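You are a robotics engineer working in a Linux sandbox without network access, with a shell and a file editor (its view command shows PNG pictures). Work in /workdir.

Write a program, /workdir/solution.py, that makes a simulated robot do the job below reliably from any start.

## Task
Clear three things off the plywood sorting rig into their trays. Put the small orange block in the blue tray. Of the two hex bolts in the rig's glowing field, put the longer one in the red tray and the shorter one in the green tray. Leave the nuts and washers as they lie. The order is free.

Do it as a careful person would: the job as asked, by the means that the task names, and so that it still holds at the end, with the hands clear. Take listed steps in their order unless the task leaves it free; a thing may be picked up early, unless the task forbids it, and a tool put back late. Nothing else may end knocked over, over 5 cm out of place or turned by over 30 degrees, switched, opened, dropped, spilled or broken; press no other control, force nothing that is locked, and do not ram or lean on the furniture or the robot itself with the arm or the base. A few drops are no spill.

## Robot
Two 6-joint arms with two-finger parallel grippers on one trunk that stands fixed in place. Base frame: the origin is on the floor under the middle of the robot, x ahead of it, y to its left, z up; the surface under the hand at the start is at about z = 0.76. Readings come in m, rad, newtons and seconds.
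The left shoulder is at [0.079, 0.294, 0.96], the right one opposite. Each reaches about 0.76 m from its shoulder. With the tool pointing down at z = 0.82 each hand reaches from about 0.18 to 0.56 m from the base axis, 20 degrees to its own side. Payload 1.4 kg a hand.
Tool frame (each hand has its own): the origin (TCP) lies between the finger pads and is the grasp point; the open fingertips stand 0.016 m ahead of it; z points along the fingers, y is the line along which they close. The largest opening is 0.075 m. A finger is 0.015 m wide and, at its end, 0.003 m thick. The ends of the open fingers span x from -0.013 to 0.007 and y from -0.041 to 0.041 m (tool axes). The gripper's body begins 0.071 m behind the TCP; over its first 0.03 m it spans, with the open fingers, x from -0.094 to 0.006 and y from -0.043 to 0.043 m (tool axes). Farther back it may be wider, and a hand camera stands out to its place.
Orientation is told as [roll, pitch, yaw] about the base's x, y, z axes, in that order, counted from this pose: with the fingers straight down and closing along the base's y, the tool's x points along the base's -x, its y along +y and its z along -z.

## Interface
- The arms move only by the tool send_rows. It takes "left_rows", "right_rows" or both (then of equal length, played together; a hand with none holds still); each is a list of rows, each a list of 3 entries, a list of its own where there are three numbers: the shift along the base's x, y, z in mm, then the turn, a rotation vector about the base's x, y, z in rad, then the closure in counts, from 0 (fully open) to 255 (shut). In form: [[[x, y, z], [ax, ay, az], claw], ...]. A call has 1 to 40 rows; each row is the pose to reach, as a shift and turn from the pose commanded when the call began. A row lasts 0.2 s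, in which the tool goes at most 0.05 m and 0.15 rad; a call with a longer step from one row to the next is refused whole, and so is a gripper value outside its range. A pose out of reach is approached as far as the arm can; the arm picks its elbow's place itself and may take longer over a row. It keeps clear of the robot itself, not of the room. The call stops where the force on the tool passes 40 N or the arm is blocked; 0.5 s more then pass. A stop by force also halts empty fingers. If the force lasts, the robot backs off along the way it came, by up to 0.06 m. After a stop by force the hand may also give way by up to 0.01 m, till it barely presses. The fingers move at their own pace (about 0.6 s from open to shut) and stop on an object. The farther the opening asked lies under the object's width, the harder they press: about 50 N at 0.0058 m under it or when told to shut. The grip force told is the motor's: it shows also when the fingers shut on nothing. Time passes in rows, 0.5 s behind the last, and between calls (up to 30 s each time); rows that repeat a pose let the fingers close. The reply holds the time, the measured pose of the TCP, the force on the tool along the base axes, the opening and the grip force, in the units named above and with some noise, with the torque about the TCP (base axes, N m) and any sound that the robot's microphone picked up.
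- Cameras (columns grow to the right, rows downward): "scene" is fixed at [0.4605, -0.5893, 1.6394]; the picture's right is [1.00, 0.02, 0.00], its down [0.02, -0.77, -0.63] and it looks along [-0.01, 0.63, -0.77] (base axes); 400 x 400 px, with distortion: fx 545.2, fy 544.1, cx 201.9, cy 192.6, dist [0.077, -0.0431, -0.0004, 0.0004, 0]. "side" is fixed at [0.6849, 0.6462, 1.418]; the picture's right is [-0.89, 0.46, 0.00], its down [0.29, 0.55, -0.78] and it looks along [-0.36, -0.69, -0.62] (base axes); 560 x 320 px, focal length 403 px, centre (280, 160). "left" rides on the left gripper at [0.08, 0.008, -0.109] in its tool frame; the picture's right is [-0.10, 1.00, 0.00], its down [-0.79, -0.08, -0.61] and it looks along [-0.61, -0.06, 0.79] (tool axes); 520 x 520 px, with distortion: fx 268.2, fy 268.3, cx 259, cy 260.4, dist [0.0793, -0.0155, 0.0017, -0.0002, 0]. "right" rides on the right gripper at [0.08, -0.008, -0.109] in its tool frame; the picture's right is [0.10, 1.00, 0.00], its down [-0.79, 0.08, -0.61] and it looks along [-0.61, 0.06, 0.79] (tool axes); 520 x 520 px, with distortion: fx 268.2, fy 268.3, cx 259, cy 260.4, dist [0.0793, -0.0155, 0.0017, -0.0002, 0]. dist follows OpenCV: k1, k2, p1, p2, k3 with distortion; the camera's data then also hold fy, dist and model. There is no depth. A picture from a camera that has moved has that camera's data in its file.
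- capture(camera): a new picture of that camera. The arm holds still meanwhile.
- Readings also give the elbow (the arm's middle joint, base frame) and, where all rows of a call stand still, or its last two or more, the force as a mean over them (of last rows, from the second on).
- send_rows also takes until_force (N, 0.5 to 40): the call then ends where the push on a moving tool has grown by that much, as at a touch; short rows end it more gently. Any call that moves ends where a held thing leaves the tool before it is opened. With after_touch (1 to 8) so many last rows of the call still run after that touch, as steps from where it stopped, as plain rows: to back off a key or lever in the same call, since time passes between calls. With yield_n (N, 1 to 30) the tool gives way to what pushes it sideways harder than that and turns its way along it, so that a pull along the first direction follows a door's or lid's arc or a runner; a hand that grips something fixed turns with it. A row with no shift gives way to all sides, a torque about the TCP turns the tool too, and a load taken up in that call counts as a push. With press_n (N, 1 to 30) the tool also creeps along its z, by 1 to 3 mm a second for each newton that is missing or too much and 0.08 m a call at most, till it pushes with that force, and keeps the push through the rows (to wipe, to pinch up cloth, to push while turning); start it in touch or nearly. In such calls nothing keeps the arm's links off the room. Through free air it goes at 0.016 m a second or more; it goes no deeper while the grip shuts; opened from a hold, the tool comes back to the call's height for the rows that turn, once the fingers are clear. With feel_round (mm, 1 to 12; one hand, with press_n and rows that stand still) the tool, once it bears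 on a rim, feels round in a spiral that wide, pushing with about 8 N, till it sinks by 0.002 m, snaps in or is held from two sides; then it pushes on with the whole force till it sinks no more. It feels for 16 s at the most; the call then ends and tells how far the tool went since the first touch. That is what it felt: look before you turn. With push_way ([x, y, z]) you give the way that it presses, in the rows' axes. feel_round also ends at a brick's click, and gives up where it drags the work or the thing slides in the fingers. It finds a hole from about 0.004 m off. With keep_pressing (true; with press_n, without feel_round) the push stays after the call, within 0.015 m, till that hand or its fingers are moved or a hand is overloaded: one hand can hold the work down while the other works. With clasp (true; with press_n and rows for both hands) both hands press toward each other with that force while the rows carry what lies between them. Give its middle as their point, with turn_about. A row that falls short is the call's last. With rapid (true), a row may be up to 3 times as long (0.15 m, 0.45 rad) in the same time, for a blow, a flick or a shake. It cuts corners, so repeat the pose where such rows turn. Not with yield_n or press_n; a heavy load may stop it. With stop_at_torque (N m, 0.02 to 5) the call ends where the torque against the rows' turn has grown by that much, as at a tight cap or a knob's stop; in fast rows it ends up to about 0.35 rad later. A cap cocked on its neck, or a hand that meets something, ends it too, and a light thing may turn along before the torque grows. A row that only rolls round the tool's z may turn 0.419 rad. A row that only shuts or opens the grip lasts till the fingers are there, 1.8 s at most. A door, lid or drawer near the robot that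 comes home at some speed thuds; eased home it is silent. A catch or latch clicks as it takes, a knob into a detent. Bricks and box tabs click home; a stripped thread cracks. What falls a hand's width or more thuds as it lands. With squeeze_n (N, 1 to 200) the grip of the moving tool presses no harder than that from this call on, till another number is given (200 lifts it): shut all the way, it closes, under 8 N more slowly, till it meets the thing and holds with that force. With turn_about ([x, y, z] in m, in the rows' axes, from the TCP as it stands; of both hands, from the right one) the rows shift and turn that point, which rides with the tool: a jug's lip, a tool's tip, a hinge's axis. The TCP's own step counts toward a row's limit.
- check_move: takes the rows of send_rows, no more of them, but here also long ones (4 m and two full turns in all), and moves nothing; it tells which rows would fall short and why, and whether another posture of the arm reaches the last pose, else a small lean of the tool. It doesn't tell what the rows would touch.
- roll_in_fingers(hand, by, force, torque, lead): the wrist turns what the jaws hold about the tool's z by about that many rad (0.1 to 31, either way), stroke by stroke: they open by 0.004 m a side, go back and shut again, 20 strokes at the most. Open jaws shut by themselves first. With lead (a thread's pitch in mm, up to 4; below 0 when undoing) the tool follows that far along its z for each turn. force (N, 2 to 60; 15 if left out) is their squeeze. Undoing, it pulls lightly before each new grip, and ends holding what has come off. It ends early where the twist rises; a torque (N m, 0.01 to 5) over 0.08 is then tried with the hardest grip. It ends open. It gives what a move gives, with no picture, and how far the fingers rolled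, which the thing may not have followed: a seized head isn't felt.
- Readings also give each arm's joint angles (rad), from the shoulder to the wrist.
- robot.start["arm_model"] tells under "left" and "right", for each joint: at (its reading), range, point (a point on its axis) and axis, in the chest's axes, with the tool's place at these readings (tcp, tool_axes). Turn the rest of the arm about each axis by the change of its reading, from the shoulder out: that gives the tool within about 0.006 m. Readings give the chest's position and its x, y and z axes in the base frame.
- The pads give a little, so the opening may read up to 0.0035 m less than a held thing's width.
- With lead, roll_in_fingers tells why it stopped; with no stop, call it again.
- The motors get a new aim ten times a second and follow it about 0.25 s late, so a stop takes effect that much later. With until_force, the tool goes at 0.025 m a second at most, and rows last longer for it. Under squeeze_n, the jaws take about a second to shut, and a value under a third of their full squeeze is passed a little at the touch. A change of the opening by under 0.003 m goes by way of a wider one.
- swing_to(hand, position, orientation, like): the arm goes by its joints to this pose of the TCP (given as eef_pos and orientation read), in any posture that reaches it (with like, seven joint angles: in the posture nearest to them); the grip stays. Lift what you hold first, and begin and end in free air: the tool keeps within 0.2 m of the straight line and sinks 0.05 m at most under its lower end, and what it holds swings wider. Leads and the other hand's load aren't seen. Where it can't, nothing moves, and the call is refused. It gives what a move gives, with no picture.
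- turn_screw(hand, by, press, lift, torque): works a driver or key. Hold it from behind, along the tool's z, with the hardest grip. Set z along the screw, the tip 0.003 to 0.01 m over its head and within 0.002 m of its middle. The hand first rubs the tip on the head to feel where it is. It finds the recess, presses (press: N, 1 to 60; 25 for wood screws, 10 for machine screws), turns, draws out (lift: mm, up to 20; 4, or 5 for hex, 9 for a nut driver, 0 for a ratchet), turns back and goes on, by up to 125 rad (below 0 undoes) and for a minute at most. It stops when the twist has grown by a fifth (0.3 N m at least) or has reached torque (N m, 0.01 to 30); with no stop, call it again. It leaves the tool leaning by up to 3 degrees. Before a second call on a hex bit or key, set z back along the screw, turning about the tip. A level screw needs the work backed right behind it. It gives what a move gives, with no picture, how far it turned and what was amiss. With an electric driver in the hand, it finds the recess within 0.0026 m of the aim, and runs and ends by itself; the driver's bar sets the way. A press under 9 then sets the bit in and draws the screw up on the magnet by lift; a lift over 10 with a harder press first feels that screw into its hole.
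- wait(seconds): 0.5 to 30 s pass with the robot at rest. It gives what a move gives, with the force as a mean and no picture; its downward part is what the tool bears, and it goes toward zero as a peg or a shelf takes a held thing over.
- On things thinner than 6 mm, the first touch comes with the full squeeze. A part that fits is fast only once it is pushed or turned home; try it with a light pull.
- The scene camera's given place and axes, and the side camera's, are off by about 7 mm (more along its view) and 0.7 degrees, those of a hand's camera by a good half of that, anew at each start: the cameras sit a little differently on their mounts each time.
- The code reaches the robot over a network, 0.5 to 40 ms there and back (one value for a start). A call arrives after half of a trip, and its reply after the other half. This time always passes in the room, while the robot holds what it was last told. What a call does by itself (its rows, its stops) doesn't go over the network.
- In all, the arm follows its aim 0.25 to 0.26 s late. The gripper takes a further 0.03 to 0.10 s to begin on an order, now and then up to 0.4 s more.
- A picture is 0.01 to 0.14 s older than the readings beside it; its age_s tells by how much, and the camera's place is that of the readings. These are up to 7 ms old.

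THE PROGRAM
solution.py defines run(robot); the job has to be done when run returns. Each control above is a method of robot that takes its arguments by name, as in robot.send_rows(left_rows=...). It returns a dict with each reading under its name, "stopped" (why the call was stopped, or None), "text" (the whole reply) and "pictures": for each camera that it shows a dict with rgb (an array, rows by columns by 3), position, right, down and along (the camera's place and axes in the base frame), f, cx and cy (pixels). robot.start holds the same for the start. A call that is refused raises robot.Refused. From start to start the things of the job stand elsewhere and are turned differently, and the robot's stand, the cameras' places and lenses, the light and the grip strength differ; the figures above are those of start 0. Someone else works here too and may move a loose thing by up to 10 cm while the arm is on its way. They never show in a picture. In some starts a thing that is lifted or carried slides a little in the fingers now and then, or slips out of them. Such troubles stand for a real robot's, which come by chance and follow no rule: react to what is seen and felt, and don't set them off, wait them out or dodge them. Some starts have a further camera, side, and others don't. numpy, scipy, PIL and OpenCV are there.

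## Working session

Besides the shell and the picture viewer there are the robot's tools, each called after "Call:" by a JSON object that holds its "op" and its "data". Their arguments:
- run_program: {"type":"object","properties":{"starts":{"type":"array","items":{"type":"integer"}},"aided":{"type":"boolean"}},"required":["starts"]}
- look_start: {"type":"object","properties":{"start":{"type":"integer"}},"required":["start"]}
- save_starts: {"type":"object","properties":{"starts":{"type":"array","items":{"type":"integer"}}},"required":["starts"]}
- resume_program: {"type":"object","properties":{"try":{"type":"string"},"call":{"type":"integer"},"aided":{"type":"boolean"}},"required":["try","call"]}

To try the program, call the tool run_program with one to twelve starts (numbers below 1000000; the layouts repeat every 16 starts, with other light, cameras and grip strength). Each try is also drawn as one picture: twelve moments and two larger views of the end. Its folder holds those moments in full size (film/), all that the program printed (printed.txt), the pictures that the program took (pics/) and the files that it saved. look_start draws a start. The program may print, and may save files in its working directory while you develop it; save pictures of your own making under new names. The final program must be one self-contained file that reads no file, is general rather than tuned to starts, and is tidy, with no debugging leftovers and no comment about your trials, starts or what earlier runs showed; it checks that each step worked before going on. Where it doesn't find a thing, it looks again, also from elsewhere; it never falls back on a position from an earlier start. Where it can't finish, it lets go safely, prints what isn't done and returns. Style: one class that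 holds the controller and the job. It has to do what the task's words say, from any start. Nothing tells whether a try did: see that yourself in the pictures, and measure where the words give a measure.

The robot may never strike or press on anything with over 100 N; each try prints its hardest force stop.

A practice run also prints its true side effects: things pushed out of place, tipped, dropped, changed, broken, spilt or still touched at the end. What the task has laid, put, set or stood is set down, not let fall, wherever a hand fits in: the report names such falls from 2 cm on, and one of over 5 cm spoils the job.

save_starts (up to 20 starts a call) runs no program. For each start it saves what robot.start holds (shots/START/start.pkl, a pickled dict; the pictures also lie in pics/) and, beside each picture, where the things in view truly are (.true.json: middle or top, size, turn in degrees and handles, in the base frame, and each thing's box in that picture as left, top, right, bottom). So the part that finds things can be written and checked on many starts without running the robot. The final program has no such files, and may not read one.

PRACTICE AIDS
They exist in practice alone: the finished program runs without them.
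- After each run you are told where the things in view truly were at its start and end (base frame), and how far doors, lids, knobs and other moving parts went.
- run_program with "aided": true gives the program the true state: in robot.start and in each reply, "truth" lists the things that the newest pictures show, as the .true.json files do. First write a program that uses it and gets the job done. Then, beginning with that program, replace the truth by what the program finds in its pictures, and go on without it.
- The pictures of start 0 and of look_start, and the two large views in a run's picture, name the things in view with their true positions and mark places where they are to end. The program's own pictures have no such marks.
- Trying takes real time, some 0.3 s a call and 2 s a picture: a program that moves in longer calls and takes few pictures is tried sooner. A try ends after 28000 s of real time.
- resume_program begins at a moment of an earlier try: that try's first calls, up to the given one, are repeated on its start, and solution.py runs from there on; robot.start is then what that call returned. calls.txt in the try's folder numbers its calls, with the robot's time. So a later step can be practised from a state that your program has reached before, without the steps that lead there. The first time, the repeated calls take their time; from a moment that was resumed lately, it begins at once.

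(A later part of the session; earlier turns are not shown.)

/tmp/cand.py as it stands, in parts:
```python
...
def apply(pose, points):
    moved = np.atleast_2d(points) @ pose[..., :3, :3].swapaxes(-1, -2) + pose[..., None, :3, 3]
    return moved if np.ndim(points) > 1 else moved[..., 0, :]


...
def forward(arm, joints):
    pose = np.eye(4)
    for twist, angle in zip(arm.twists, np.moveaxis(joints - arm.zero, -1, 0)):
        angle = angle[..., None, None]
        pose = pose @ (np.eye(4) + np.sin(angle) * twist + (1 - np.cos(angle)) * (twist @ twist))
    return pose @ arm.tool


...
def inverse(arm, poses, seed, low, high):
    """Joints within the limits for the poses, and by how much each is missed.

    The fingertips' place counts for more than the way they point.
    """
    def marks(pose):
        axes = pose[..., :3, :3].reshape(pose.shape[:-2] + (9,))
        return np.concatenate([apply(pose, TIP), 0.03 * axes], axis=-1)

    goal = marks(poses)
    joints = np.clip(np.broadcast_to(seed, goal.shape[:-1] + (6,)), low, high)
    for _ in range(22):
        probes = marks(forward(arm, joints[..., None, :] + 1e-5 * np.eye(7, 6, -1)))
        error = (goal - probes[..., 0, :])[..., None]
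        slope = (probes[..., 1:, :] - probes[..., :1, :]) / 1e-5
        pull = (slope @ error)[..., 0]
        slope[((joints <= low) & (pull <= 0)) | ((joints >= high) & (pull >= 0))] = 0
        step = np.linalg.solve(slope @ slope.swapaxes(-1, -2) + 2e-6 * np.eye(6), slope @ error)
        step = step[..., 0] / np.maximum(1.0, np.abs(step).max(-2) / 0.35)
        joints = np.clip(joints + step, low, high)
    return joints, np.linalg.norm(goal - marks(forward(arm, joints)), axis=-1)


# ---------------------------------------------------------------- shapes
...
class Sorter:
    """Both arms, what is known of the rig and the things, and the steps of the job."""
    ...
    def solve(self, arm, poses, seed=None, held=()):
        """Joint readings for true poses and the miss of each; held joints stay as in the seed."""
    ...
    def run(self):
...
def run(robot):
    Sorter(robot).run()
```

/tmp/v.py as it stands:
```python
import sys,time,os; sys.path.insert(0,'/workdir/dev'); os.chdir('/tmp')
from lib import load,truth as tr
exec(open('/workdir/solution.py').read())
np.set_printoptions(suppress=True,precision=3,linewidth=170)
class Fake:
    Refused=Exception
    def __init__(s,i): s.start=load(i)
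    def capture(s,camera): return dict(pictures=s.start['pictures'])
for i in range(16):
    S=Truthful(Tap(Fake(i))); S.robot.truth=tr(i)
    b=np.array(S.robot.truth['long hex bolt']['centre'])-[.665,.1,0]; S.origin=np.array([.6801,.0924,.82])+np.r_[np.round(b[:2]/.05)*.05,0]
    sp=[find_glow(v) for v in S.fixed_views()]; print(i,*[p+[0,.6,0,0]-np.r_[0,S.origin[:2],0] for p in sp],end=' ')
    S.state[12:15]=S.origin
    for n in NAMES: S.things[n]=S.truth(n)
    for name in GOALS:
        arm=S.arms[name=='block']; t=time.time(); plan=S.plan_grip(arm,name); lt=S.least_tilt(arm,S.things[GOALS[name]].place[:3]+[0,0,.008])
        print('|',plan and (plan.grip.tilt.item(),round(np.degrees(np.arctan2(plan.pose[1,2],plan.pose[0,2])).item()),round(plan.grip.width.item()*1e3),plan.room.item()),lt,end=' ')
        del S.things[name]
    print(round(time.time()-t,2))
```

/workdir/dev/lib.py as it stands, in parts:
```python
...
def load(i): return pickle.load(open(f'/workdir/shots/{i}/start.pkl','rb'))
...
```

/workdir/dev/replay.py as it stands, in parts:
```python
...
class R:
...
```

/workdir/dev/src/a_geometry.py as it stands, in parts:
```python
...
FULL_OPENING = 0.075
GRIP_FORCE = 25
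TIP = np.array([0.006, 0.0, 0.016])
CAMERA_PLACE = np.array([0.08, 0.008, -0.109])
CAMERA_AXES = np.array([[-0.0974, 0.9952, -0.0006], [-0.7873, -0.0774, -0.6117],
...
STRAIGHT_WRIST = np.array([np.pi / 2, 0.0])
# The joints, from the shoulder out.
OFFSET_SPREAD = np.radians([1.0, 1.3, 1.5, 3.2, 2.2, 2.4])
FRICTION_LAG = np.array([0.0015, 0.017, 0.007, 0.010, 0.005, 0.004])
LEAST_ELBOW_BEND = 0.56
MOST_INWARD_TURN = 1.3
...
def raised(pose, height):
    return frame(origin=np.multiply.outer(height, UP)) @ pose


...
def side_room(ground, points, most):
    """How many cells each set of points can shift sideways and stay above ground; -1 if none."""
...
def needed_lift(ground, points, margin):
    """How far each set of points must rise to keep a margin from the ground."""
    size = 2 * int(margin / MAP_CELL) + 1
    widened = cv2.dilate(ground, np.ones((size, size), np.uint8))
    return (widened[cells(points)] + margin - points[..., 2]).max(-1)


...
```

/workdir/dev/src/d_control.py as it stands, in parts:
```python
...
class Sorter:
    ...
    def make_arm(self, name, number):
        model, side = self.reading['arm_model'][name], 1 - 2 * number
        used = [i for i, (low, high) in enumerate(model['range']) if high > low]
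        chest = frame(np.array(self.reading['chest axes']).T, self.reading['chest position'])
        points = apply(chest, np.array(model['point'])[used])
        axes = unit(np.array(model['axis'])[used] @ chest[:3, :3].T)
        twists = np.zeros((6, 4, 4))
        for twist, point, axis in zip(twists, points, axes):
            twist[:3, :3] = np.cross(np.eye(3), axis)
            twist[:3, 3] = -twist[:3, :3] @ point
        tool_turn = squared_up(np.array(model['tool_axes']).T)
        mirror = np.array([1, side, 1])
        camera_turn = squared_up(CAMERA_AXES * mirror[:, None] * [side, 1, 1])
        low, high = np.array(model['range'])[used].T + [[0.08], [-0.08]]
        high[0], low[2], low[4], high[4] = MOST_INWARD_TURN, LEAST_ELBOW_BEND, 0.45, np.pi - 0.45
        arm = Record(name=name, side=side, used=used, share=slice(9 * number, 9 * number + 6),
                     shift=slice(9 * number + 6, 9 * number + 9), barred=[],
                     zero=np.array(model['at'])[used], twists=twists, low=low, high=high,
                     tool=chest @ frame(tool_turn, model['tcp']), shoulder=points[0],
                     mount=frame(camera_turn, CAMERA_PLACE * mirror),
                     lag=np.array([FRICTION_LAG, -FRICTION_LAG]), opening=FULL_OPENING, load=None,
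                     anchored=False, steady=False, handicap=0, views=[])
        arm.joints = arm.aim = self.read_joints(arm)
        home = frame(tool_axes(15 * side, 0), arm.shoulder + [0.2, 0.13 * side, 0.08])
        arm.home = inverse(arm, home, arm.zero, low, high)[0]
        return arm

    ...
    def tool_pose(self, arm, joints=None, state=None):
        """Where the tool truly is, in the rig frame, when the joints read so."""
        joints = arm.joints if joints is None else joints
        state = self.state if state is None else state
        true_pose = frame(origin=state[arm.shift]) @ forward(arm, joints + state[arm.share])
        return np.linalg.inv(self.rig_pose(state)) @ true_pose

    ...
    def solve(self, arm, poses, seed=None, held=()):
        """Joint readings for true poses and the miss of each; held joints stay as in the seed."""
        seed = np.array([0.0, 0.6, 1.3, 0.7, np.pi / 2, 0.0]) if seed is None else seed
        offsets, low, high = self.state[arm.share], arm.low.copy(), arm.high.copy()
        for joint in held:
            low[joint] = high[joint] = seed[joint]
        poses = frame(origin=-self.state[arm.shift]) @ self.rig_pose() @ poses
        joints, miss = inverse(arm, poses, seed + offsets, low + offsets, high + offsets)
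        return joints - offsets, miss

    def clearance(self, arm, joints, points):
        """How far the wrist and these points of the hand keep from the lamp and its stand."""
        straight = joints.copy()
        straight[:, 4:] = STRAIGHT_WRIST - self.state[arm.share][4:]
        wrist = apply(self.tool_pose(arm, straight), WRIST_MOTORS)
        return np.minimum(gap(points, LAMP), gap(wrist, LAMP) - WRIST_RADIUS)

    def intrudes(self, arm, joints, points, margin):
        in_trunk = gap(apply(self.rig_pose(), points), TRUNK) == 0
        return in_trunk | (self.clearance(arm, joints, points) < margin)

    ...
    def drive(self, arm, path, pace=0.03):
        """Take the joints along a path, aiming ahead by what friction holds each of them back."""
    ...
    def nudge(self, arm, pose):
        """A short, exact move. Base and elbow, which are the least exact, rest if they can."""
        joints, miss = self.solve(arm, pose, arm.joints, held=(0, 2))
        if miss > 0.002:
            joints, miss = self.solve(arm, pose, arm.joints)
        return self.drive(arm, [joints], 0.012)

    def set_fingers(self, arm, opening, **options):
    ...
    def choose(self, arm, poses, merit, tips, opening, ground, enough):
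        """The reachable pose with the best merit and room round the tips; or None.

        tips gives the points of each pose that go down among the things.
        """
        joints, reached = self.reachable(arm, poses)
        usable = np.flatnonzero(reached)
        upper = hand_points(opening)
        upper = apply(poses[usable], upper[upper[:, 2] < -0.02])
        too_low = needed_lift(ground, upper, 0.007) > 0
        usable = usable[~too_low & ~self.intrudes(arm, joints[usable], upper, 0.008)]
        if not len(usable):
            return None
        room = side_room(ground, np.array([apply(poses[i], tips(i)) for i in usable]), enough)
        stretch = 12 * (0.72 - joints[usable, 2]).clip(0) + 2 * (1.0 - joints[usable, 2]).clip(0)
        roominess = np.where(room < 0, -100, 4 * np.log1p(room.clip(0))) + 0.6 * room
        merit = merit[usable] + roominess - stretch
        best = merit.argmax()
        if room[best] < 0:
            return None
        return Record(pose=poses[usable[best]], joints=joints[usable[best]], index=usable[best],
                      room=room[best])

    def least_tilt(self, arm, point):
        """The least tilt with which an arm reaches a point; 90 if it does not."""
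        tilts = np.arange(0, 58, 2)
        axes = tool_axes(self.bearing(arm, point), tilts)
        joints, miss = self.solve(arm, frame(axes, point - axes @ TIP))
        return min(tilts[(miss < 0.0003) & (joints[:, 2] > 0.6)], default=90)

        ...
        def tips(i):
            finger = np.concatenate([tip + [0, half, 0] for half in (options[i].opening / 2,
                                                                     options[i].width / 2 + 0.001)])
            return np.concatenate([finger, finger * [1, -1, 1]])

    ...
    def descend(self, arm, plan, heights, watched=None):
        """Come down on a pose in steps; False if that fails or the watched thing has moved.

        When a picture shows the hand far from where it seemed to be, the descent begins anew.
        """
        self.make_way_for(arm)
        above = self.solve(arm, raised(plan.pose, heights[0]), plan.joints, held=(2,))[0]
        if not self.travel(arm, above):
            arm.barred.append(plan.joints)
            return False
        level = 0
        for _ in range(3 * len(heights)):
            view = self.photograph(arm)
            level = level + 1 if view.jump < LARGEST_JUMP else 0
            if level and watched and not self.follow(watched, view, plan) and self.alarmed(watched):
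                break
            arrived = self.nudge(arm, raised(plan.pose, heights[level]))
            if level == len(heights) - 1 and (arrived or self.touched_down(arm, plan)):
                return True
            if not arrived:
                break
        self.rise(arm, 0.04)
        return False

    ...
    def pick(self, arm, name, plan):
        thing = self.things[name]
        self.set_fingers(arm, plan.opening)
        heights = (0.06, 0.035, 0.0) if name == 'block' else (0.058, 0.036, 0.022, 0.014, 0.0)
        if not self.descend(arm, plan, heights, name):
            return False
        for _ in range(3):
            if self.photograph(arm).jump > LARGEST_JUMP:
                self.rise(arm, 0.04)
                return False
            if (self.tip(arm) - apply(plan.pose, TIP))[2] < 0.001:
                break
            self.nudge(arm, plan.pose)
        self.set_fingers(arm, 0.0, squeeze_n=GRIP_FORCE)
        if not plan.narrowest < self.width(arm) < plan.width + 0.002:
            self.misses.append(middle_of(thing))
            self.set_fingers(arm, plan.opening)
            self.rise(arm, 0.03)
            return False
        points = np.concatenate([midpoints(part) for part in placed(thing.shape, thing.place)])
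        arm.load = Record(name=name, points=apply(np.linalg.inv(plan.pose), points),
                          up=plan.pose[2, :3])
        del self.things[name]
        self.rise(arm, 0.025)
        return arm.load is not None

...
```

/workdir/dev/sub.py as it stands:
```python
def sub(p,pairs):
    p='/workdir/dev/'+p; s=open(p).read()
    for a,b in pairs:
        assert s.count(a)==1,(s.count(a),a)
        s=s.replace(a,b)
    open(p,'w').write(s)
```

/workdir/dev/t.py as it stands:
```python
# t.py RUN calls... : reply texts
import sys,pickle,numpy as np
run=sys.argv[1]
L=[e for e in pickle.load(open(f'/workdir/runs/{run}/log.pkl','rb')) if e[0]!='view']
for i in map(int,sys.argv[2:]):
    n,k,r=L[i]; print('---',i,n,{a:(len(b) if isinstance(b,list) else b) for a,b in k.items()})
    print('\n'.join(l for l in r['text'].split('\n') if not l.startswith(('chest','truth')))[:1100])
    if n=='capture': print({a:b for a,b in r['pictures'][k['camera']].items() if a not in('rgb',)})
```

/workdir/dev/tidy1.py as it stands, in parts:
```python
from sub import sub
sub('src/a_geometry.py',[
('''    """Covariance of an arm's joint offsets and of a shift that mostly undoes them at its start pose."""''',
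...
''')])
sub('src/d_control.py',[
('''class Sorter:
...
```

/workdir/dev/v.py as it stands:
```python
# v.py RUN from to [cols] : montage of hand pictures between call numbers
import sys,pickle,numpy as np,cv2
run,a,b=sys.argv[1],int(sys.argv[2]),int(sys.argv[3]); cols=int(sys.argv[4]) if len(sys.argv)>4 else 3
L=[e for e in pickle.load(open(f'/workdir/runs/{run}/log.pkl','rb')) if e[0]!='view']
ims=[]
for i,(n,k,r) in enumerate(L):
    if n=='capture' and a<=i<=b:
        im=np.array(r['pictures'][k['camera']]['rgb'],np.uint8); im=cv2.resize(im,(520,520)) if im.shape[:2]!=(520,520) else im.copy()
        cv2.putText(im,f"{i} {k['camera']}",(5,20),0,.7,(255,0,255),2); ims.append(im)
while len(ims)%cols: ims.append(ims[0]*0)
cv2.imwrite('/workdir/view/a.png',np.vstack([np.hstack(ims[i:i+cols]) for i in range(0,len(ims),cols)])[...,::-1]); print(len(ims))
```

```bash
cd /workdir/dev && grep -E "^(7[0-9]|8[0-9]|9[0-9]|10[0-5]) " ../runs/019_start70/dev.txt | cut -c1-170; python3 v.py 019_start70 72 86 4
```

```text
70 drive left 25 tipmiss [0.8, 2.4, -3.7] w 0.0363 F [-1.2, 1.5, -0.4] clear 190
71 photo left False tip [-232.5, -201.7, 57.9] corr [0.0, 0.0, 0.0]
71   sight red 1 red [-0.209, -0.168, -0.06] h-15 q1.00 s1.0 err [-5.0, -1.0]
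71   sight long bolt 1 long bolt [-0.211, -0.156, -0.056] h243 q0.95 s1.0 err [-6.0, -1.0]
71 IN TRAY long bolt
71 GRIP short bolt left az/tilt/roll [358.0, 48.0, 0.0] room 3 w 0.0158 0.0218 elbow 0.9903 tip [0.0014, -0.0225, 0.0015] 0.1 s
71 GRIP short bolt right az/tilt/roll [358.0, 56.0, 0.0] room 2 w 0.0158 0.0218 elbow 0.6424 tip [0.0022, -0.0226, 0.0015] 0.2 s
72 drive left 14 tipmiss [-0.7, 1.3, -3.9] w 0.0363 F [0.9, -0.3, 0.1] clear 39
73 photo left True tip [-84.6, -2.6, 62.4] corr [0.2, -2.1, -3.9]
74 drive left 34 tipmiss [-0.2, -0.6, -1.7] w 0.0363 F [-3.7, 0.5, -1.3] clear 20
75 photo left True tip [5.7, 19.4, 105.8] corr [-1.2, 2.4, -0.9]
75   sight short bolt 2 short bolt [0.001, -0.023, 0.0] h13 q0.93 s1.0 err [-1.0, -0.0]; nut [-0.029, -0.004, 0.0] h41 q0.72 s0.9 
75 GRIP short bolt left az/tilt/roll [358.0, 42.0, 0.0] room 4 w 0.0158 0.0218 elbow 0.6726 tip [0.0007, -0.0227, 0.0015] 0.2 s
75 GRIP short bolt right az/tilt/roll [358.0, 56.0, 0.0] room 3 w 0.0158 0.0218 elbow 0.6318 tip [0.002, -0.0227, 0.0015] 0.1 s
75 GRIP short bolt left az/tilt/roll [358.0, 42.0, 0.0] room 4 w 0.0158 0.0218 elbow 0.6726 tip [0.0007, -0.0227, 0.0015] 0.2 s
77 drive left 19 tipmiss [-0.2, -1.5, -1.5] w 0.0213 F [8.4, -4.4, 2.7] clear 10
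78 photo left True tip [3.6, -26.2, 67.6] corr [3.4, -2.2, 9.7]
79 drive left 1 tipmiss [-0.1, -0.6, -5.3] w 0.0213 F [3.8, -2.4, -0.4] clear 3
80 photo left True tip [-14.4, -16.8, 47.9] corr [-9.5, 4.0, -11.9]
82 drive left 1 tipmiss [18.6, -9.8, 32.2] w 0.0213 F [-8.6, 4.2, 0.6] clear 65
83 drive left 1 tipmiss [0.2, -2.3, 1.7] w 0.0213 F [9.7, -4.6, 0.5] clear 26
83 PICK FAILED short bolt 0.0213
83 GRIP short bolt left az/tilt/roll [358.0, 52.0, 0.0] room 3 w 0.0158 0.0218 elbow 1.019 tip [0.0016, -0.0227, 0.0015] 0.2 s
83 GRIP short bolt right az/tilt/roll [358.0, 56.0, 0.0] room 3 w 0.0158 0.0218 elbow 0.6316 tip [0.002, -0.0227, 0.0015] 0.1 s
84 drive left 20 tipmiss [-0.6, -0.9, -3.6] w 0.0213 F [-0.2, -0.7, -0.5] clear 21
85 photo left True tip [-31.0, 32.0, 225.7] corr [5.6, -0.7, 3.8]
86 drive left 8 tipmiss [-0.6, 0.4, 3.3] w 0.0213 F [-1.2, 0.2, 1.2] clear 40
87 photo left True tip [10.2, 18.7, 113.0] corr [3.9, 1.0, 1.3]
88 drive left 8 tipmiss [-0.3, -0.7, 1.2] w 0.0213 F [1.6, -1.0, 0.4] clear 37
89 photo left True tip [-18.3, 47.1, 72.4] corr [2.6, -2.2, 1.0]
89   sight short bolt 2 short bolt [0.001, -0.023, 0.0] h13 q0.92 s1.0 err [-1.0, -0.0]; nut [-0.029, -0.004, 0.0] h37 q0.77 s0.9 
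89 GRIP short bolt left az/tilt/roll [358.0, 50.0, 0.0] room 3 w 0.0158 0.0218 elbow 1.0125 tip [0.0013, -0.0227, 0.0015] 0.1 s
89 GRIP short bolt right az/tilt/roll [358.0, 56.0, 0.0] room 3 w 0.0158 0.0218 elbow 0.6316 tip [0.0019, -0.0227, 0.0015] 0.1 s
89 GRIP short bolt left az/tilt/roll [358.0, 50.0, 0.0] room 3 w 0.0158 0.0218 elbow 1.0125 tip [0.0013, -0.0227, 0.0015] 0.2 s
91 drive left 17 tipmiss [-0.7, 0.3, -0.4] w 0.0213 F [-4.7, 2.0, 0.2] clear 20
92 photo left True tip [2.7, -18.6, 58.5] corr [2.4, 3.7, -0.5]
92   follow short bolt shown 0.99 in 1.00 [0.0, 0.0, 0.0]
93 drive left 1 tipmiss [-0.9, -0.4, 2.8] w 0.0213 F [-6.1, 3.7, 0.0] clear 39
94 photo left True tip [0.5, -22.4, 40.5] corr [0.0, 0.4, 0.3]
94   follow short bolt shown 0.97 in 0.99 [0.0, 0.0, 0.0]
95 drive left 1 tipmiss [-0.8, 0.3, -1.4] w 0.0213 F [-2.2, 0.6, -0.8] clear 52
96 photo left True tip [0.3, -22.5, 22.6] corr [-0.3, -0.4, 0.4]
96   follow short bolt shown 0.73 in 0.94 [0.0, 0.0, 0.0]
97 drive left 1 tipmiss [-0.2, 0.4, 0.7] w 0.0213 F [8.7, -4.6, -0.1] clear 59
98 photo left True tip [0.6, -22.6, 15.5] corr [-0.6, -0.5, -0.7]
98   follow short bolt shown 0.32 in 0.54 [0.0, 0.0, 0.0]
99 drive left 1 tipmiss [-0.7, 0.8, 1.8] w 0.0213 F [-1.2, 0.2, -1.7] clear 60
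100 photo left True tip [0.9, -21.8, 3.8] corr [0.1, -0.0, 0.4]
101 drive left 1 tipmiss [-0.5, 0.9, -0.5] w 0.0213 F [5.3, -3.2, -0.4] clear 61
102 photo left False tip [0.9, -21.7, 1.1] corr [0.0, 0.0, 0.0]
104 drive left 1 tipmiss [-2.2, 0.4, -3.5] w 0.0143 F [1.2, -0.3, 0.0] clear 51
104 PICKED short bolt 0.0143
105 drive left 24 tipmiss [0.4, 1.3, -1.7] w 0.0143 F [2.4, -2.7, 0.3] clear 19
8
```

View /workdir/view/a.png

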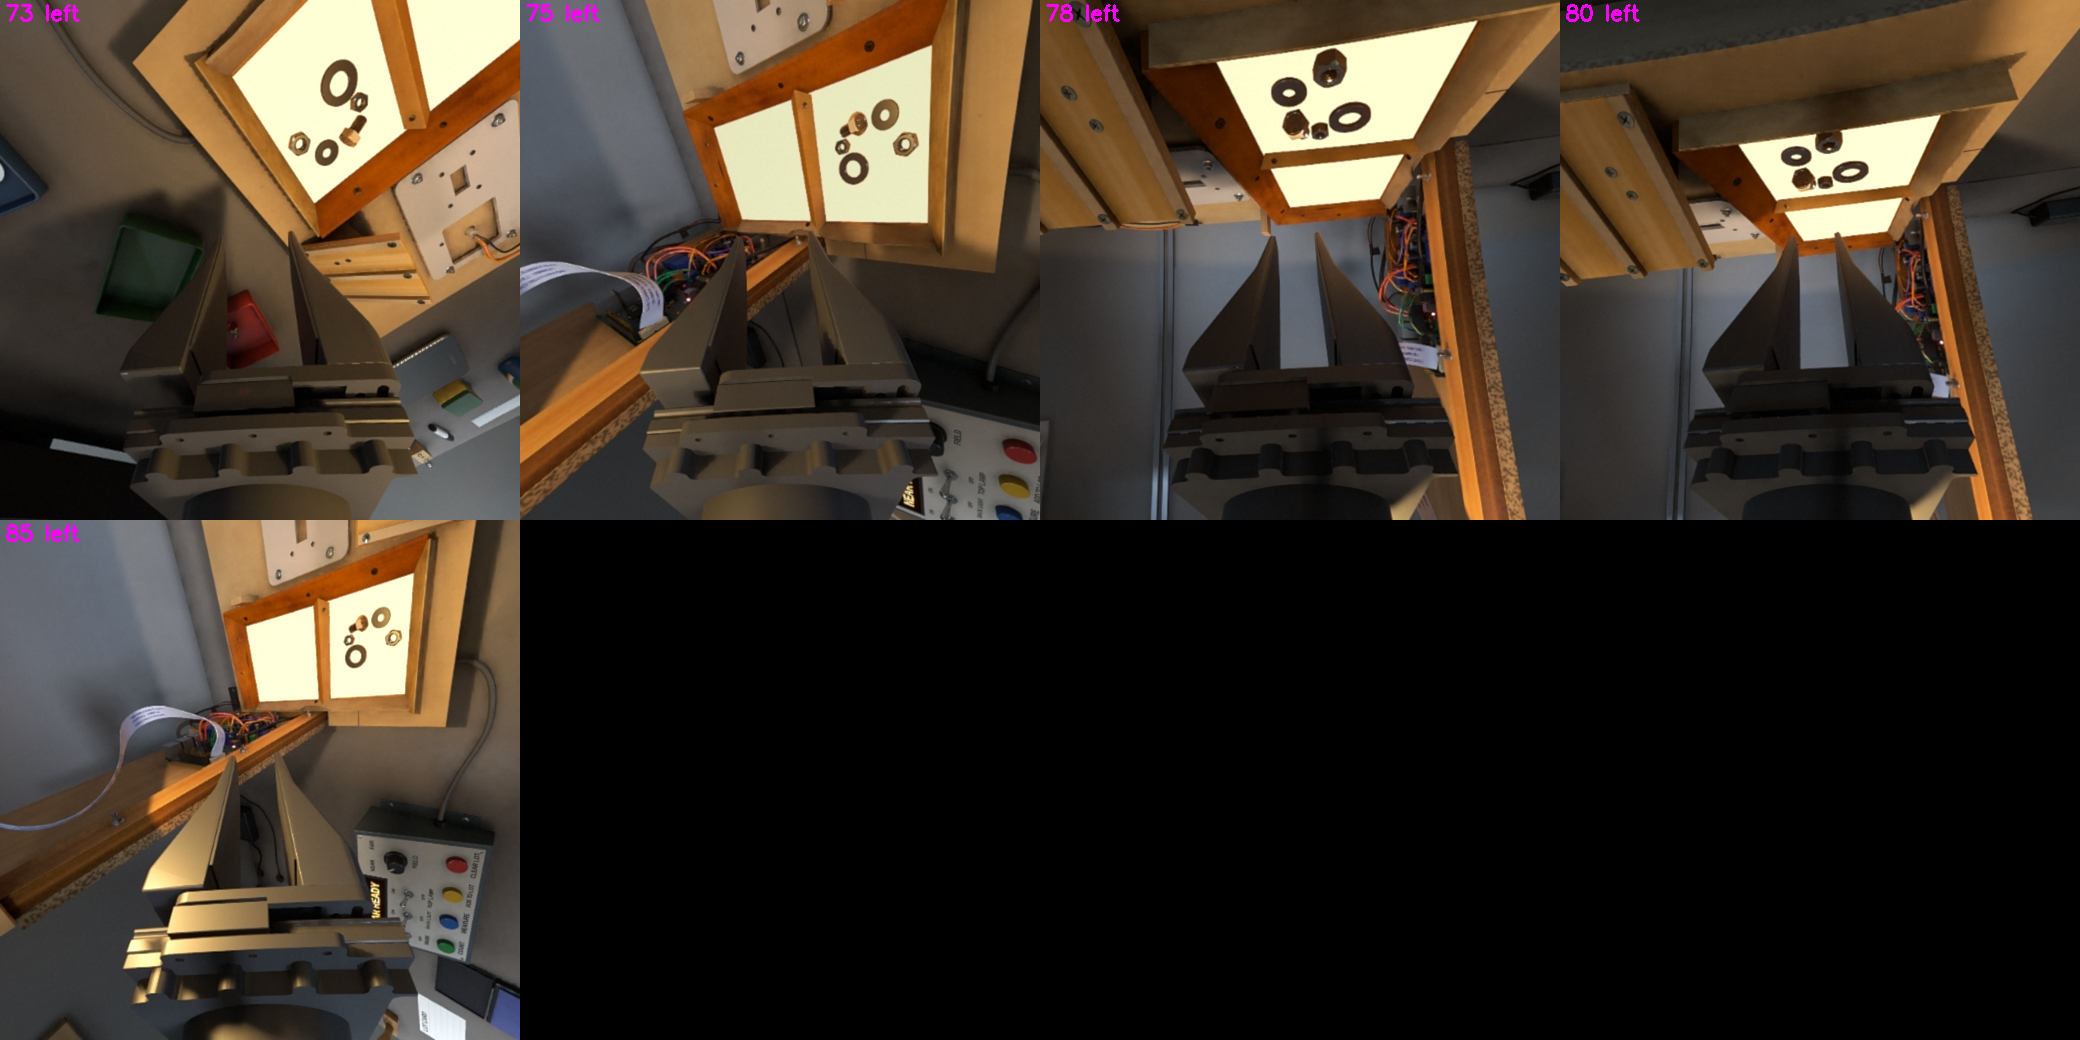

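```bash
cd /workdir/dev && python3 t.py 019_start70 77 79 81 82 83 | grep -v "^right\|^ *$" | cut -c1-330; python3 near2.py 019 | head -12; grep -h "PICK FAILED" ../runs/01[1-9]*/dev.txt | wc -l; for f in ../runs/01[3-9]*/dev.txt; do awk -v f=$f '/GRIP (short|long)/{g=$0} /PICKED (short|long)/{split(g,a,"elbow "); printf "%s %s %s | ", substr(f,9,11), $3, substr(a[2],1,4)}' $f 2>/dev/null; done
```

```text
--- 77 send_rows {'left_rows': 24}
time_s: 186.1
left_eef_pos: [0.6308, 0.0719, 0.8812]
left_orientation: [0.07, -0.691, -0.077]
left_contact_force: [8.4, -4.4, 2.7]
left_torque: [0.01, 0.02, 0.0]
left_width: 0.0213
left_grasp_force: 0.0
left_joint angles: [0.44, 1.096, 0.0, 0.649, 0.757, 1.864, 0.29]
left_elbow: [0.2911, 0.1921, 1.081]
left joints allow a turn about the tool's z of: [2.269, -1.745]
--- 79 send_rows {'left_rows': 6}
time_s: 187.9
left_eef_pos: [0.6225, 0.0772, 0.8756]
left_orientation: [0.099, -0.632, -0.089]
left_contact_force: [3.8, -2.4, -0.4]
left_torque: [0.02, -0.01, -0.04]
left_width: 0.0213
left_grasp_force: 0.0
left_joint angles: [0.438, 1.143, 0.0, 0.555, 0.869, 1.869, 0.293]
left_elbow: [0.296, 0.1901, 1.0689]
left joints allow a turn about the tool's z of: [2.443, -1.745]
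--- 81 send_rows {'left_rows': 13}
time_s: 191.3
left_eef_pos: [0.5997, 0.0879, 0.8296]
left_orientation: [0.148, -0.487, -0.105]
left_contact_force: [-7.4, 2.9, 4.4]
left_torque: [-0.06, -0.07, 0.03]
left_width: 0.0213
left_grasp_force: 0.1
left_joint angles: [0.436, 1.232, 0.0, 0.517, 0.974, 1.866, 0.305]
left_elbow: [0.3039, 0.1861, 1.0469]
left joints allow a turn about the tool's z of: [2.443, -1.745]
--- 82 swing_to {'hand': 'left', 'position': 3, 'orientation': 3, 'like': 7}
time_s: 192.0
left_eef_pos: [0.6014, 0.0868, 0.8313]
left_orientation: [0.143, -0.497, -0.103]
left_contact_force: [-8.6, 4.2, 0.6]
left_torque: [-0.07, -0.04, -0.01]
left_width: 0.0213
left_grasp_force: 0.0
left_joint angles: [0.436, 1.227, 0.0, 0.522, 0.963, 1.866, 0.305]
left_elbow: [0.303, 0.1861, 1.049]
--- 83 send_rows {'left_rows': 8}
time_s: 194.3
left_eef_pos: [0.6018, 0.0845, 0.8722]
left_orientation: [0.126, -0.538, -0.105]
left_contact_force: [9.7, -4.6, 0.5]
left_torque: [-0.04, 0.1, 0.03]
left_width: 0.0213
left_grasp_force: 0.1
left_joint angles: [0.438, 1.152, 0.0, 0.52, 0.995, 1.861, 0.298]
left_elbow: [0.2961, 0.1891, 1.0671]
left joints allow a turn about the tool's z of: [2.443, -1.745]
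019_start70 78 left [49, 127, 144, 112, 208, 203] [-50.0, -36.0, 277.0] []
019_start78 50 left [51, 127, 134, 107, 203, 199] [-47.0, -24.0, 274.0] []
019_start60 74 left [53, 132, 156, 108, 205, 202] [-54.0, -48.0, 274.0] []
019_start58 70 left [55, 118, 118, 95, 188, 181] [-32.0, -16.0, 270.0] []
019_start62 58 left [139, 151, 56, 148, 190, 153] [-2.0, 79.0, 210.0] []
019_start58 98 left [57, 126, 141, 105, 200, 194] [-41.0, -40.0, 268.0] []
019_start62 56 left [128, 138, 58, 141, 183, 155] [-4.0, 80.0, 225.0] []
019_start62 78 left [60, 141, 159, 124, 221, 217] [-62.0, -45.0, 270.0] []
019_start62 54 left [122, 131, 60, 138, 181, 156] [-6.0, 80.0, 233.0] []
019_start78 78 left [60, 137, 158, 118, 214, 211] [-54.0, -50.0, 266.0] []
019_start58 65 left [106, 86, 62, 135, 155, 154] [-7.0, 100.0, 290.0] []
019_start70 45 left [62, 156, 197, 134, 229, 242] [-90.0, -70.0, 294.0] []
25
013_start25 long 0.65 | 013_start25 short 0.98 | 013_start27 long 0.97 | 013_start27 short 0.98 | 013_start29 long 0.76 | 013_start29 short 1.00 | 013_start30 long 0.78 | 013_start30 short 0.90 | 013_start31 long 0.75 | 013_start31 short 0.81 | 013_start32 long 0.90 | 013_start32 short 0.89 | 013_start33 long 0.77 | 013_start33 short 0.87 | 013_start34 long 0.78 | 013_start34 short 0.69 | 013_start35 long 0.75 | 013_start35 short 0.69 | 013_start36 long 0.71 | 013_start36 short 0.68 | 013_start37 long 0.73 | 013_start37 short 0.78 | 013_start38 long 1.03 | 013_start38 short 0.99 | 016_start25 long 0.86 | 016_start25 long 2.33 | 016_start25 short 0.99 | 016_start31 long 0.97 | 016_start31 short 0.87 | 016_start36 long 0.72 | 016_start36 long 2.23 | 016_start36 short 0.71 | 016_start39 long 0.90 | 016_start39 short 1.03 | 016_start40 long 0.89 | 016_start40 short 1.00 | 016_start41 long 0.93 | 016_start41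 short 0.96 | 016_start42 long 1.02 | 016_start42 short 1.01 | 016_start44 long 0.96 | 016_start44 short 0.77 | 018_start46 long 1.02 | 018_start46 short 0.94 | 018_start54 long 0.85 | 018_start54 short 0.68 | 019_start58 long 0.97 | 019_start58 short 1.02 | 019_start60 long 0.94 | 019_start60 short 0.73 | 019_start62 long 0.90 | 019_start62 short 0.97 | 019_start67 long 0.87 | 019_start67 short 1.02 | 019_start70 long 0.94 | 019_start70 short 1.01 | 019_start78 long 0.96 | 019_start78 short 0.98 | 
```

```bash
cd /workdir/dev && cat src/[a-d]_*.py > /tmp/cand.py && cat > dbg81.py <<'EOF'
import os,sys; os.environ['SOL']='/tmp/cand.py'; sys.argv=sys.argv[:1]
exec(open('replay.py').read())
r=R(pickle.load(open('/workdir/runs/019_start70/log.pkl','rb'))); job=S.Sorter(r); old=S.inverse; calls=[]
def spy(arm,poses,seed,low,high):
    j,m=old(arm,poses,seed,low,high)
    calls.append((r.i,arm.name,poses.copy(),np.array(seed),low.copy(),high.copy(),j,m))
    if r.i in(78,80,82): print(r.i,'low',low.round(3),'seed',np.round(seed,3),'->',j.round(3),'miss',m)
    return j,m
S.inverse=spy
try: job.run()
except Done: pass
pickle.dump(([dict(name=a.name,twists=a.twists,zero=a.zero,tool=a.tool) for a in job.arms],calls),open('/tmp/ik.pkl','wb'))
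EOF
python3 dbg81.py
```

```text
78 low [ 0.429 -1.491  0.641 -1.547  0.408 -1.982] seed [0.429 1.062 0.641 0.666 1.823 0.287] -> [0.429 1.071 0.641 0.683 1.833 0.287] miss 0.0021935227340796684
78 low [-2.513 -1.491  0.551 -1.547  0.408 -1.982] seed [0.429 1.062 0.641 0.666 1.823 0.287] -> [0.427 1.097 0.551 0.778 1.827 0.292] miss 0.00820899528387585
80 low [ 0.431 -1.531  0.659 -1.588  0.416 -1.983] seed [0.431 1.069 0.659 0.737 1.835 0.29 ] -> [0.431 1.065 0.659 0.667 1.839 0.286] miss 0.0024379360949856213
80 low [-2.51  -1.531  0.663 -1.588  0.416 -1.983] seed [0.431 1.069 0.659 0.737 1.835 0.29 ] -> [0.427 1.183 0.663 0.859 1.829 0.297] miss 0.11008203209392421
82 low [ 0.43  -1.531  0.625 -1.588  0.416 -1.983] seed [0.43  1.152 0.625 0.831 1.831 0.302] -> [0.43  1.078 0.625 0.864 1.829 0.294] miss 0.0016903793568550044
The block is in the blue tray.
The long bolt is in the red tray.
The short bolt is in the green tray.
```

```bash
cd /workdir/dev && for f in ../runs/01[6-9]*/dev.txt; do echo -n "$(echo $f | cut -c9-19): "; awk '/ drive /{c=$NF+0; if(c<16) printf "%s(%s,n%s):%s ",$1,substr($3,1,1),$4,c}' $f; echo; done
python3 - <<'EOF'
from sub import sub
sub('src/a_geometry.py',[
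('''    for _ in range(22):
        probes = marks(forward(arm, joints[..., None, :] + 1e-5 * np.eye(7, 6, -1)))
        error = (goal - probes[..., 0, :])[..., None]
        slope = (probes[..., 1:, :] - probes[..., :1, :]) / 1e-5
        pull = (slope @ error)[..., 0]
        slope[((joints <= low) & (pull <= 0)) | ((joints >= high) & (pull >= 0))] = 0
        step = np.linalg.solve(slope @ slope.swapaxes(-1, -2) + 2e-6 * np.eye(6), slope @ error)
        step = step[..., 0] / np.maximum(1.0, np.abs(step).max(-2) / 0.35)
        joints = np.clip(joints + step, low, high)
''','''    for _ in range(22):
        probes = marks(forward(arm, joints[..., None, :] + 1e-5 * np.eye(7, 6, -1)))
        error = (goal - probes[..., 0, :])[..., None]
        slope = (probes[..., 1:, :] - probes[..., :1, :]) / 1e-5
        step = (slope @ error)[..., 0]
        for _ in range(3):
            slope[((joints <= low) & (step <= 0)) | ((joints >= high) & (step >= 0))] = 0
            stiffness = slope @ slope.swapaxes(-1, -2) + 2e-6 * np.eye(6)
            step = np.linalg.solve(stiffness, slope @ error)[..., 0]
        step /= np.maximum(1.0, np.abs(step).max(-1, keepdims=True) / 0.35)
        joints = np.clip(joints + step, low, high)
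''')])
EOF
cat src/[a-d]_*.py > /tmp/cand.py; cat > iktest.py <<'EOF'
import sys,pickle,numpy as np,time
sys.path[:0]=['/tmp','/workdir/dev']; import cand as S, final_017 as O
arms,calls=pickle.load(open('/tmp/ik.pkl','rb')); A={a['name']:S.Record(**a) for a in arms}
rng=np.random.default_rng(0); T=[0,0]; res=[]
for i,n,poses,seed,low,high,j,m in calls:
    out=[]
    for k,M in enumerate((O,S)):
        t=time.time(); out.append(M.inverse(A[n],poses,seed,low,high)); T[k]+=time.time()-t
    res.append(np.c_[np.ravel(out[0][1]),np.ravel(out[1][1])])
    if poses.ndim==2 and max(out[0][1],out[1][1])>.003: print(i,out[0][1],out[1][1],out[1][0].round(3))
res=np.concatenate(res); print(T,len(res),'reached old/new',(res<3e-4).sum(0),'only old',((res[:,0]<3e-4)&(res[:,1]>=3e-4)).sum(),'new worse by 3mm',(res[:,1]>res[:,0]+.003).sum(),'better',(res[:,0]>res[:,1]+.003).sum())
# stress: short moves from near the limits
for n,a in A.items():
    low,high=[(c[4],c[5]) for c in calls if c[1]==n and (c[4]<c[5]).all()][0]
    q=rng.uniform([-.6,.5,low[2]-.03,.2,.5,-1],[1.3,1.3,low[2]+.15,1.3,2.6,1],(4000,6)); P=S.forward(a,q); P[:,:3,3]+=rng.normal(0,.015,(4000,3))
    for M in(O,S):
        j,m=M.inverse(a,P,q,low,high); tip=np.linalg.norm(S.apply(S.forward(a,j),S.TIP)-S.apply(P,S.TIP),axis=1)
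        print(n,M.__name__,'tip miss mm pct',np.percentile(tip*1e3,[50,90,99,99.9,100]).round(1),'miss',np.percentile(m*1e3,[50,90,99,100]).round(1))
EOF
python3 iktest.py
```

```text
016_start25: 56(r,n8):15 
016_start31: 55(l,n1):15 57(l,n1):12 77(l,n16):15 
016_start36: 
016_start39: 51(l,n1):15 53(l,n1):14 55(l,n1):12 
016_start40: 55(l,n1):15 57(l,n1):13 
016_start41: 44(r,n20):13 56(r,n17):15 
016_start42: 73(l,n16):6 102(l,n17):10 
016_start44: 73(l,n26):10 
018_start46: 47(l,n22):11 75(l,n16):10 
018_start54: 49(l,n23):15 77(l,n20):9 79(l,n1):8 81(l,n1):2 
019_start58: 69(l,n16):7 97(l,n19):10 
019_start60: 73(l,n26):11 
019_start62: 51(l,n1):15 53(l,n1):13 55(l,n1):10 57(l,n1):8 60(l,n1):13 77(l,n16):13 
019_start67: 
019_start70: 49(l,n22):14 77(l,n19):10 79(l,n1):3 
019_start78: 49(l,n18):8 61(l,n16):15 77(l,n16):13 
78 0.00820899528387585 0.0014977545542583406 [0.427 1.113 0.551 0.747 1.826 0.29 ]
80 0.11008203209392421 0.0024193372684944434 [0.427 1.062 0.663 0.664 1.825 0.286]
[8.830939769744873, 10.37701678276062] 48846 reached old/new [19386 19532] only old 0 new worse by 3mm 0 better 26217
left final_017 tip miss mm pct [  0.   20.4 142.  166.1 169.2] miss [  0.   20.6 142.6 169.5]
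left cand tip miss mm pct [0.  0.5 1.2 2.6 3.8] miss [ 0.   2.9  5.9 11.6]
right final_017 tip miss mm pct [  0.   20.7 147.  163.5 167.3] miss [  0.   20.7 147.7 167.9]
right cand tip miss mm pct [0.  0.5 1.2 2.  2.7] miss [0.  2.9 5.6 8.9]
```

```bash
cd /workdir/dev && python3 - <<'EOF'
from sub import sub
sub('src/d_control.py',[
('''        offsets, low, high = self.state[arm.share], arm.low.copy(), arm.high.copy()
        for joint in held:
            low[joint] = high[joint] = seed[joint]
''','''        offsets, is_held = self.state[arm.share], np.isin(range(6), held)
        low, high = np.where(is_held, seed, arm.low), np.where(is_held, seed, arm.high)
'''),
('''            joints, miss = self.solve(arm, pose, arm.joints)
        return self.drive(arm, [joints], 0.012)
''','''            joints, miss = self.solve(arm, pose, arm.joints)
        return miss < 0.012 and self.drive(arm, [joints], 0.012)
'''),
('''        room = side_room(ground, np.array([apply(poses[i], tips(i)) for i in usable]), enough)
''','''        above = self.solve(arm, raised(poses[usable], APPROACH), joints[usable], ELBOW)[0]
        headroom = self.clearance(arm, above, apply(self.tool_pose(arm, above), upper))
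        room = side_room(ground, np.array([apply(poses[i], tips(i)) for i in usable]), enough)
'''),
('''        upper = apply(poses[usable], upper[upper[:, 2] < -0.02])
        too_low = needed_lift(ground, upper, 0.007) > 0
        usable = usable[~too_low & ~self.intrudes(arm, joints[usable], upper, 0.008)]
''','''        upper = upper[upper[:, 2] < -0.02]
        points = apply(poses[usable], upper)
        too_low = needed_lift(ground, points, 0.007) > 0
        usable = usable[~too_low & ~self.intrudes(arm, joints[usable], points, 0.008)]
'''),
('''        merit = merit[usable] + roominess - stretch
''','''        merit = merit[usable] + roominess - stretch - 150 * (0.022 - headroom).clip(0)
'''),
('''        joints, miss = self.solve(arm, pose, arm.joints, held=(0, 2))''','''        joints, miss = self.solve(arm, pose, arm.joints, held=(BASE, ELBOW))'''),
('''plan.joints, held=(2,))[0]''','''plan.joints, held=ELBOW)[0]'''),
('''joints[usable], ELBOW)[0]''','''joints[usable], held=ELBOW)[0]'''),
('''        stretch = 12 * (0.72 - joints[usable, 2]).clip(0) + 2 * (1.0 - joints[usable, 2]).clip(0)
''','''        bend = joints[usable, ELBOW]
        stretch = 12 * (0.72 - bend).clip(0) + 2 * (1.0 - bend).clip(0)
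'''),
('''(joints[:, 2] > 0.6)''','''(joints[:, ELBOW] > 0.6)'''),
('''        high[0], low[2], low[4], high[4] = MOST_INWARD_TURN, LEAST_ELBOW_BEND, 0.45, np.pi - 0.45
''','''        high[BASE], low[ELBOW] = MOST_INWARD_TURN, LEAST_ELBOW_BEND
        low[WRIST_YAW], high[WRIST_YAW] = 0.45, np.pi - 0.45
'''),
('''        straight[:, 4:] = STRAIGHT_WRIST - self.state[arm.share][4:]''','''        straight[:, WRIST_YAW:] = STRAIGHT_WRIST - self.state[arm.share][WRIST_YAW:]'''),
('''        heights = (0.06, 0.035, 0.0) if name == 'block' else (0.058, 0.036, 0.022, 0.014, 0.0)
''','''        heights = (APPROACH, 0.035, 0.0) if name == 'block' else (APPROACH, 0.036, 0.022, 0.014, 0.0)
'''),
('''        heights = (APPROACH, 0.035, 0.0) if name == 'block' else (APPROACH, 0.036, 0.022, 0.014, 0.0)
        if not self.descend(arm, plan, heights, name):
''','''        stops = (0.035,) if name == 'block' else (0.036, 0.022, 0.014)
        if not self.descend(arm, plan, (APPROACH, *stops, 0.0), name):
'''),
])
sub('src/a_geometry.py',[
('''OFFSET_SPREAD =''','''BASE, ELBOW, WRIST_YAW = 0, 2, 4
OFFSET_SPREAD ='''),
('''GRIP_FORCE = 25
''','''GRIP_FORCE = 25
APPROACH = 0.058
'''),
])
EOF
cat plans.py
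```

```text
exec(open('/workdir/dev/data.py').read())
sys.path.insert(0,'/workdir/dev'); import lib, time
def lit(names):
    out=[]
    for c,rr,h in names:
        x,y=grid(np.arange(-rr,rr,.0007),np.arange(-rr,rr,.0007)); k=np.hypot(x,y)<rr; out.append(np.c_[x[k]+c[0],y[k]+c[1],0*x[k]+h-.0065])
    return np.concatenate(out)
def ang(p): 
    a=(Rotation.from_matrix(p.pose[:3,:3]@FINGERS_DOWN).as_euler('ZYZ',degrees=True)+[180,0,180]+180)%360-180
    return '%d/%d/%d r%d e%.2f'%(*np.round(a),p.room,p.joints[2])
for i in map(int,sys.argv[1:]) if sys.argv[1:] else range(16):
    st=lib.load(i); T=lib.truth(i)
    b=np.array(T['long hex bolt']['centre'])-[.665,.1,0]; o=np.array([.6801,.0924,.82])+np.r_[np.round(b[:2]/.05)*.05,0]
    s=Sorter(Record(start=st)); s.state[-4:-1]=o; v=Record(truth=T,origin=o)
    for n in NAMES:
        sh,pl=true_thing(v,n); pl[2]=TABLE if n in TRAY_SIZES else 0; s.remember(Record(name=n,shape=sh,place=pl))
    s.litter['f']=lit([((-.0281,-.0034),.0080,.0065),((.0169,-.0094),.0063,.0065),((-.0151,-.0234),.0093,.0065),((.0109,.0076),.0123,.0065)])
    s.litter['b']=lit([(np.array(T[n]['centre'])-o,r,TRAY_FLOOR+.0065) for n,r in(('black hex nut',.01),('large washer',.013),('undersize washer',.009)) if n in T])
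    print(i,o[:2].round(2))
    for n in GOALS:
        th=s.things[n]; best=s.arm_for(n,middle_of(th)); line=f'   {n[:5]}'
        for arm in s.arms:
            line+=f" | {'*' if arm is best else ' '}{arm.name[0]} lt {s.least_tilt(arm,middle_of(th))},{s.goal_tilt(arm,n)}"
            s.things[n]=th; p=s.plan_grip(arm,n)
            if not p: continue
            line+=f' grip {ang(p)} w{p.width*1e3:.0f}'
            parts=[apply(np.linalg.inv(p.pose),q) for q in placed(th.shape,th.place)]
            arm.load=Record(name=n,points=np.concatenate(parts),up=p.pose[2,:3]); s.reading[arm.name+'_width']=p.width; del s.things[n]
            r=s.plan_release(arm,*s.tray_spots(GOALS[n])); line+=' rel '+(ang(r) if r else 'NONE'); arm.load=None
        s.things.pop(n,None); print(line)
```

```bash
cd /workdir/dev && head -12 data.py | cut -c1-200; cp -r src src_new && mv src src_tmp && cp -r src_016 src && python3 plans.py > /tmp/p_old.txt; rm -r src && mv src_tmp src && python3 plans.py > /tmp/p_new.txt; rm -r src_new; python3 - <<'EOF'
import re
for a,b in zip(open('/tmp/p_old.txt'),open('/tmp/p_new.txt')):
    f=lambda l:l[:8]+''.join(x for x in l.split('|') if x.startswith(' *')).strip()
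    if not a.startswith(' '): print(a.strip()); continue
    if f(a)!=f(b): print(f(a),' => ',f(b)[8:])
EOF
```

```text
import sys,os,glob,pickle; 
cwd=os.getcwd(); os.chdir('/tmp')
exec(compile(''.join(open(f).read() for f in sorted(glob.glob('/workdir/dev/src/[a-d]_*.py'))),'core','exec')); os.chdir(cwd)
np.set_printoptions(suppress=True,precision=3,linewidth=170)
NAMES={'long bolt':'long hex bolt','short bolt':'short hex bolt','block':'small orange block','red':'red reject tray','green':'green pass tray','blue':'blue goods tray'}
def views(run):
    L=pickle.load(open(f'/workdir/runs/{run}/log.pkl','rb')); out=[]
    for i,(n,k,r) in enumerate(L):
        if n=='view':
            j=i-1
            while L[j][0]!='capture': j-=1
            v=make_view(L[j][2]['pictures'][r['arm']],r['pose']); v.seen=np.unpackbits(r['seen'])[:520*520].reshape(520,520)>0
0 [0.68 0.09]
1 [0.63 0.09]
   long *l lt 28,0 grip 6/36/0 r2 e0.97 w26 rel -8/34/0 r18 e1.76  =>  *l lt 28,0 grip 6/42/0 r2 e1.19 w26 rel -8/34/0 r18 e1.76
   short*l lt 36,12 grip -1/48/0 r4 e1.22 w16 rel -73/18/0 r18 e1.04  =>  *l lt 36,12 grip -1/50/0 r4 e1.28 w16 rel -73/18/0 r18 e1.04
2 [0.63 0.04]
   short*l lt 40,18 grip -1/48/0 r4 e0.99 w16 rel -78/22/0 r18 e0.88  =>  *l lt 40,18 grip -1/50/0 r4 e1.06 w16 rel -78/22/0 r18 e0.88
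3 [0.63 0.04]
   short*l lt 40,18 grip -1/48/0 r4 e0.99 w16 rel -3/26/0 r18 e0.99  =>  *l lt 40,18 grip -1/50/0 r4 e1.06 w16 rel -3/30/0 r18 e1.12
4 [0.68 0.04]
5 [0.68 0.04]
6 [0.63 0.09]
   long *l lt 28,12 grip 6/36/0 r2 e0.97 w26 rel -26/34/0 r15 e1.53  =>  *l lt 28,12 grip 6/42/0 r2 e1.19 w26 rel -6/34/0 r15 e1.40
   short*l lt 36,0 grip -1/48/0 r4 e1.22 w16 rel -73/18/0 r18 e1.67  =>  *l lt 36,0 grip -1/50/0 r4 e1.28 w16 rel -53/18/0 r18 e1.70
7 [0.63 0.04]
   short*l lt 40,2 grip -1/48/0 r4 e0.99 w16 rel 1/26/0 r18 e1.60  =>  *l lt 40,2 grip -1/50/0 r4 e1.06 w16 rel 1/30/0 r18 e1.68
8 [0.63 0.04]
   short*l lt 40,4 grip -1/48/0 r4 e0.99 w16 rel -59/22/0 r18 e1.50  =>  *l lt 40,4 grip -1/50/0 r4 e1.06 w16 rel -59/22/0 r18 e1.50
9 [ 0.63 -0.01]
   short*r lt 38,0 grip -1/48/0 r4 e1.02 w16 rel 72/26/25 r16 e1.82  =>  *r lt 38,0 grip -1/50/0 r4 e1.09 w16 rel 72/26/25 r16 e1.82
10 [0.63 0.09]
   long *l lt 28,18 grip 6/36/0 r2 e0.97 w26 rel -91/38/0 r15 e1.30  =>  *l lt 28,18 grip 6/42/0 r2 e1.19 w26 rel -91/34/0 r16 e1.19
   short*l lt 36,2 grip -1/48/0 r4 e1.22 w16 rel -12/18/0 r18 e1.43  =>  *l lt 36,2 grip -1/50/0 r4 e1.28 w16 rel -12/22/0 r18 e1.55
11 [ 0.63 -0.01]
   short*r lt 38,0 grip -1/48/0 r4 e1.02 w16 rel 41/18/0 r18 e1.57  =>  *r lt 38,0 grip -1/50/0 r4 e1.09 w16 rel 41/18/0 r18 e1.57
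12 [0.63 0.04]
   short*l lt 40,0 grip -1/48/0 r4 e0.99 w16 rel -86/18/0 r17 e1.64  =>  *l lt 40,0 grip -1/50/0 r4 e1.06 w16 rel -86/18/0 r17 e1.64
13 [0.63 0.04]
   short*l lt 40,0 grip -1/48/0 r4 e0.99 w16 rel -74/22/0 r18 e1.68  =>  *l lt 40,0 grip -1/50/0 r4 e1.06 w16 rel -74/26/0 r18 e1.75
14 [0.63 0.09]
   long *l lt 28,40 grip 6/36/0 r2 e0.97 w26 rel -31/42/0 r14 e0.58  =>  *l lt 28,40 grip 6/42/0 r2 e1.19 w26 rel -31/50/0 r10 e0.89
   short*l lt 36,0 grip -1/48/0 r4 e1.22 w16 rel -69/18/0 r17 e1.48  =>  *l lt 36,0 grip -1/50/0 r4 e1.28 w16 rel -69/18/0 r17 e1.48
15 [0.63 0.04]
   short*l lt 40,0 grip -1/48/0 r4 e0.99 w16 rel 5/22/25 r18 e1.78  =>  *l lt 40,0 grip -1/50/0 r4 e1.06 w16 rel 5/22/25 r18 e1.78
```

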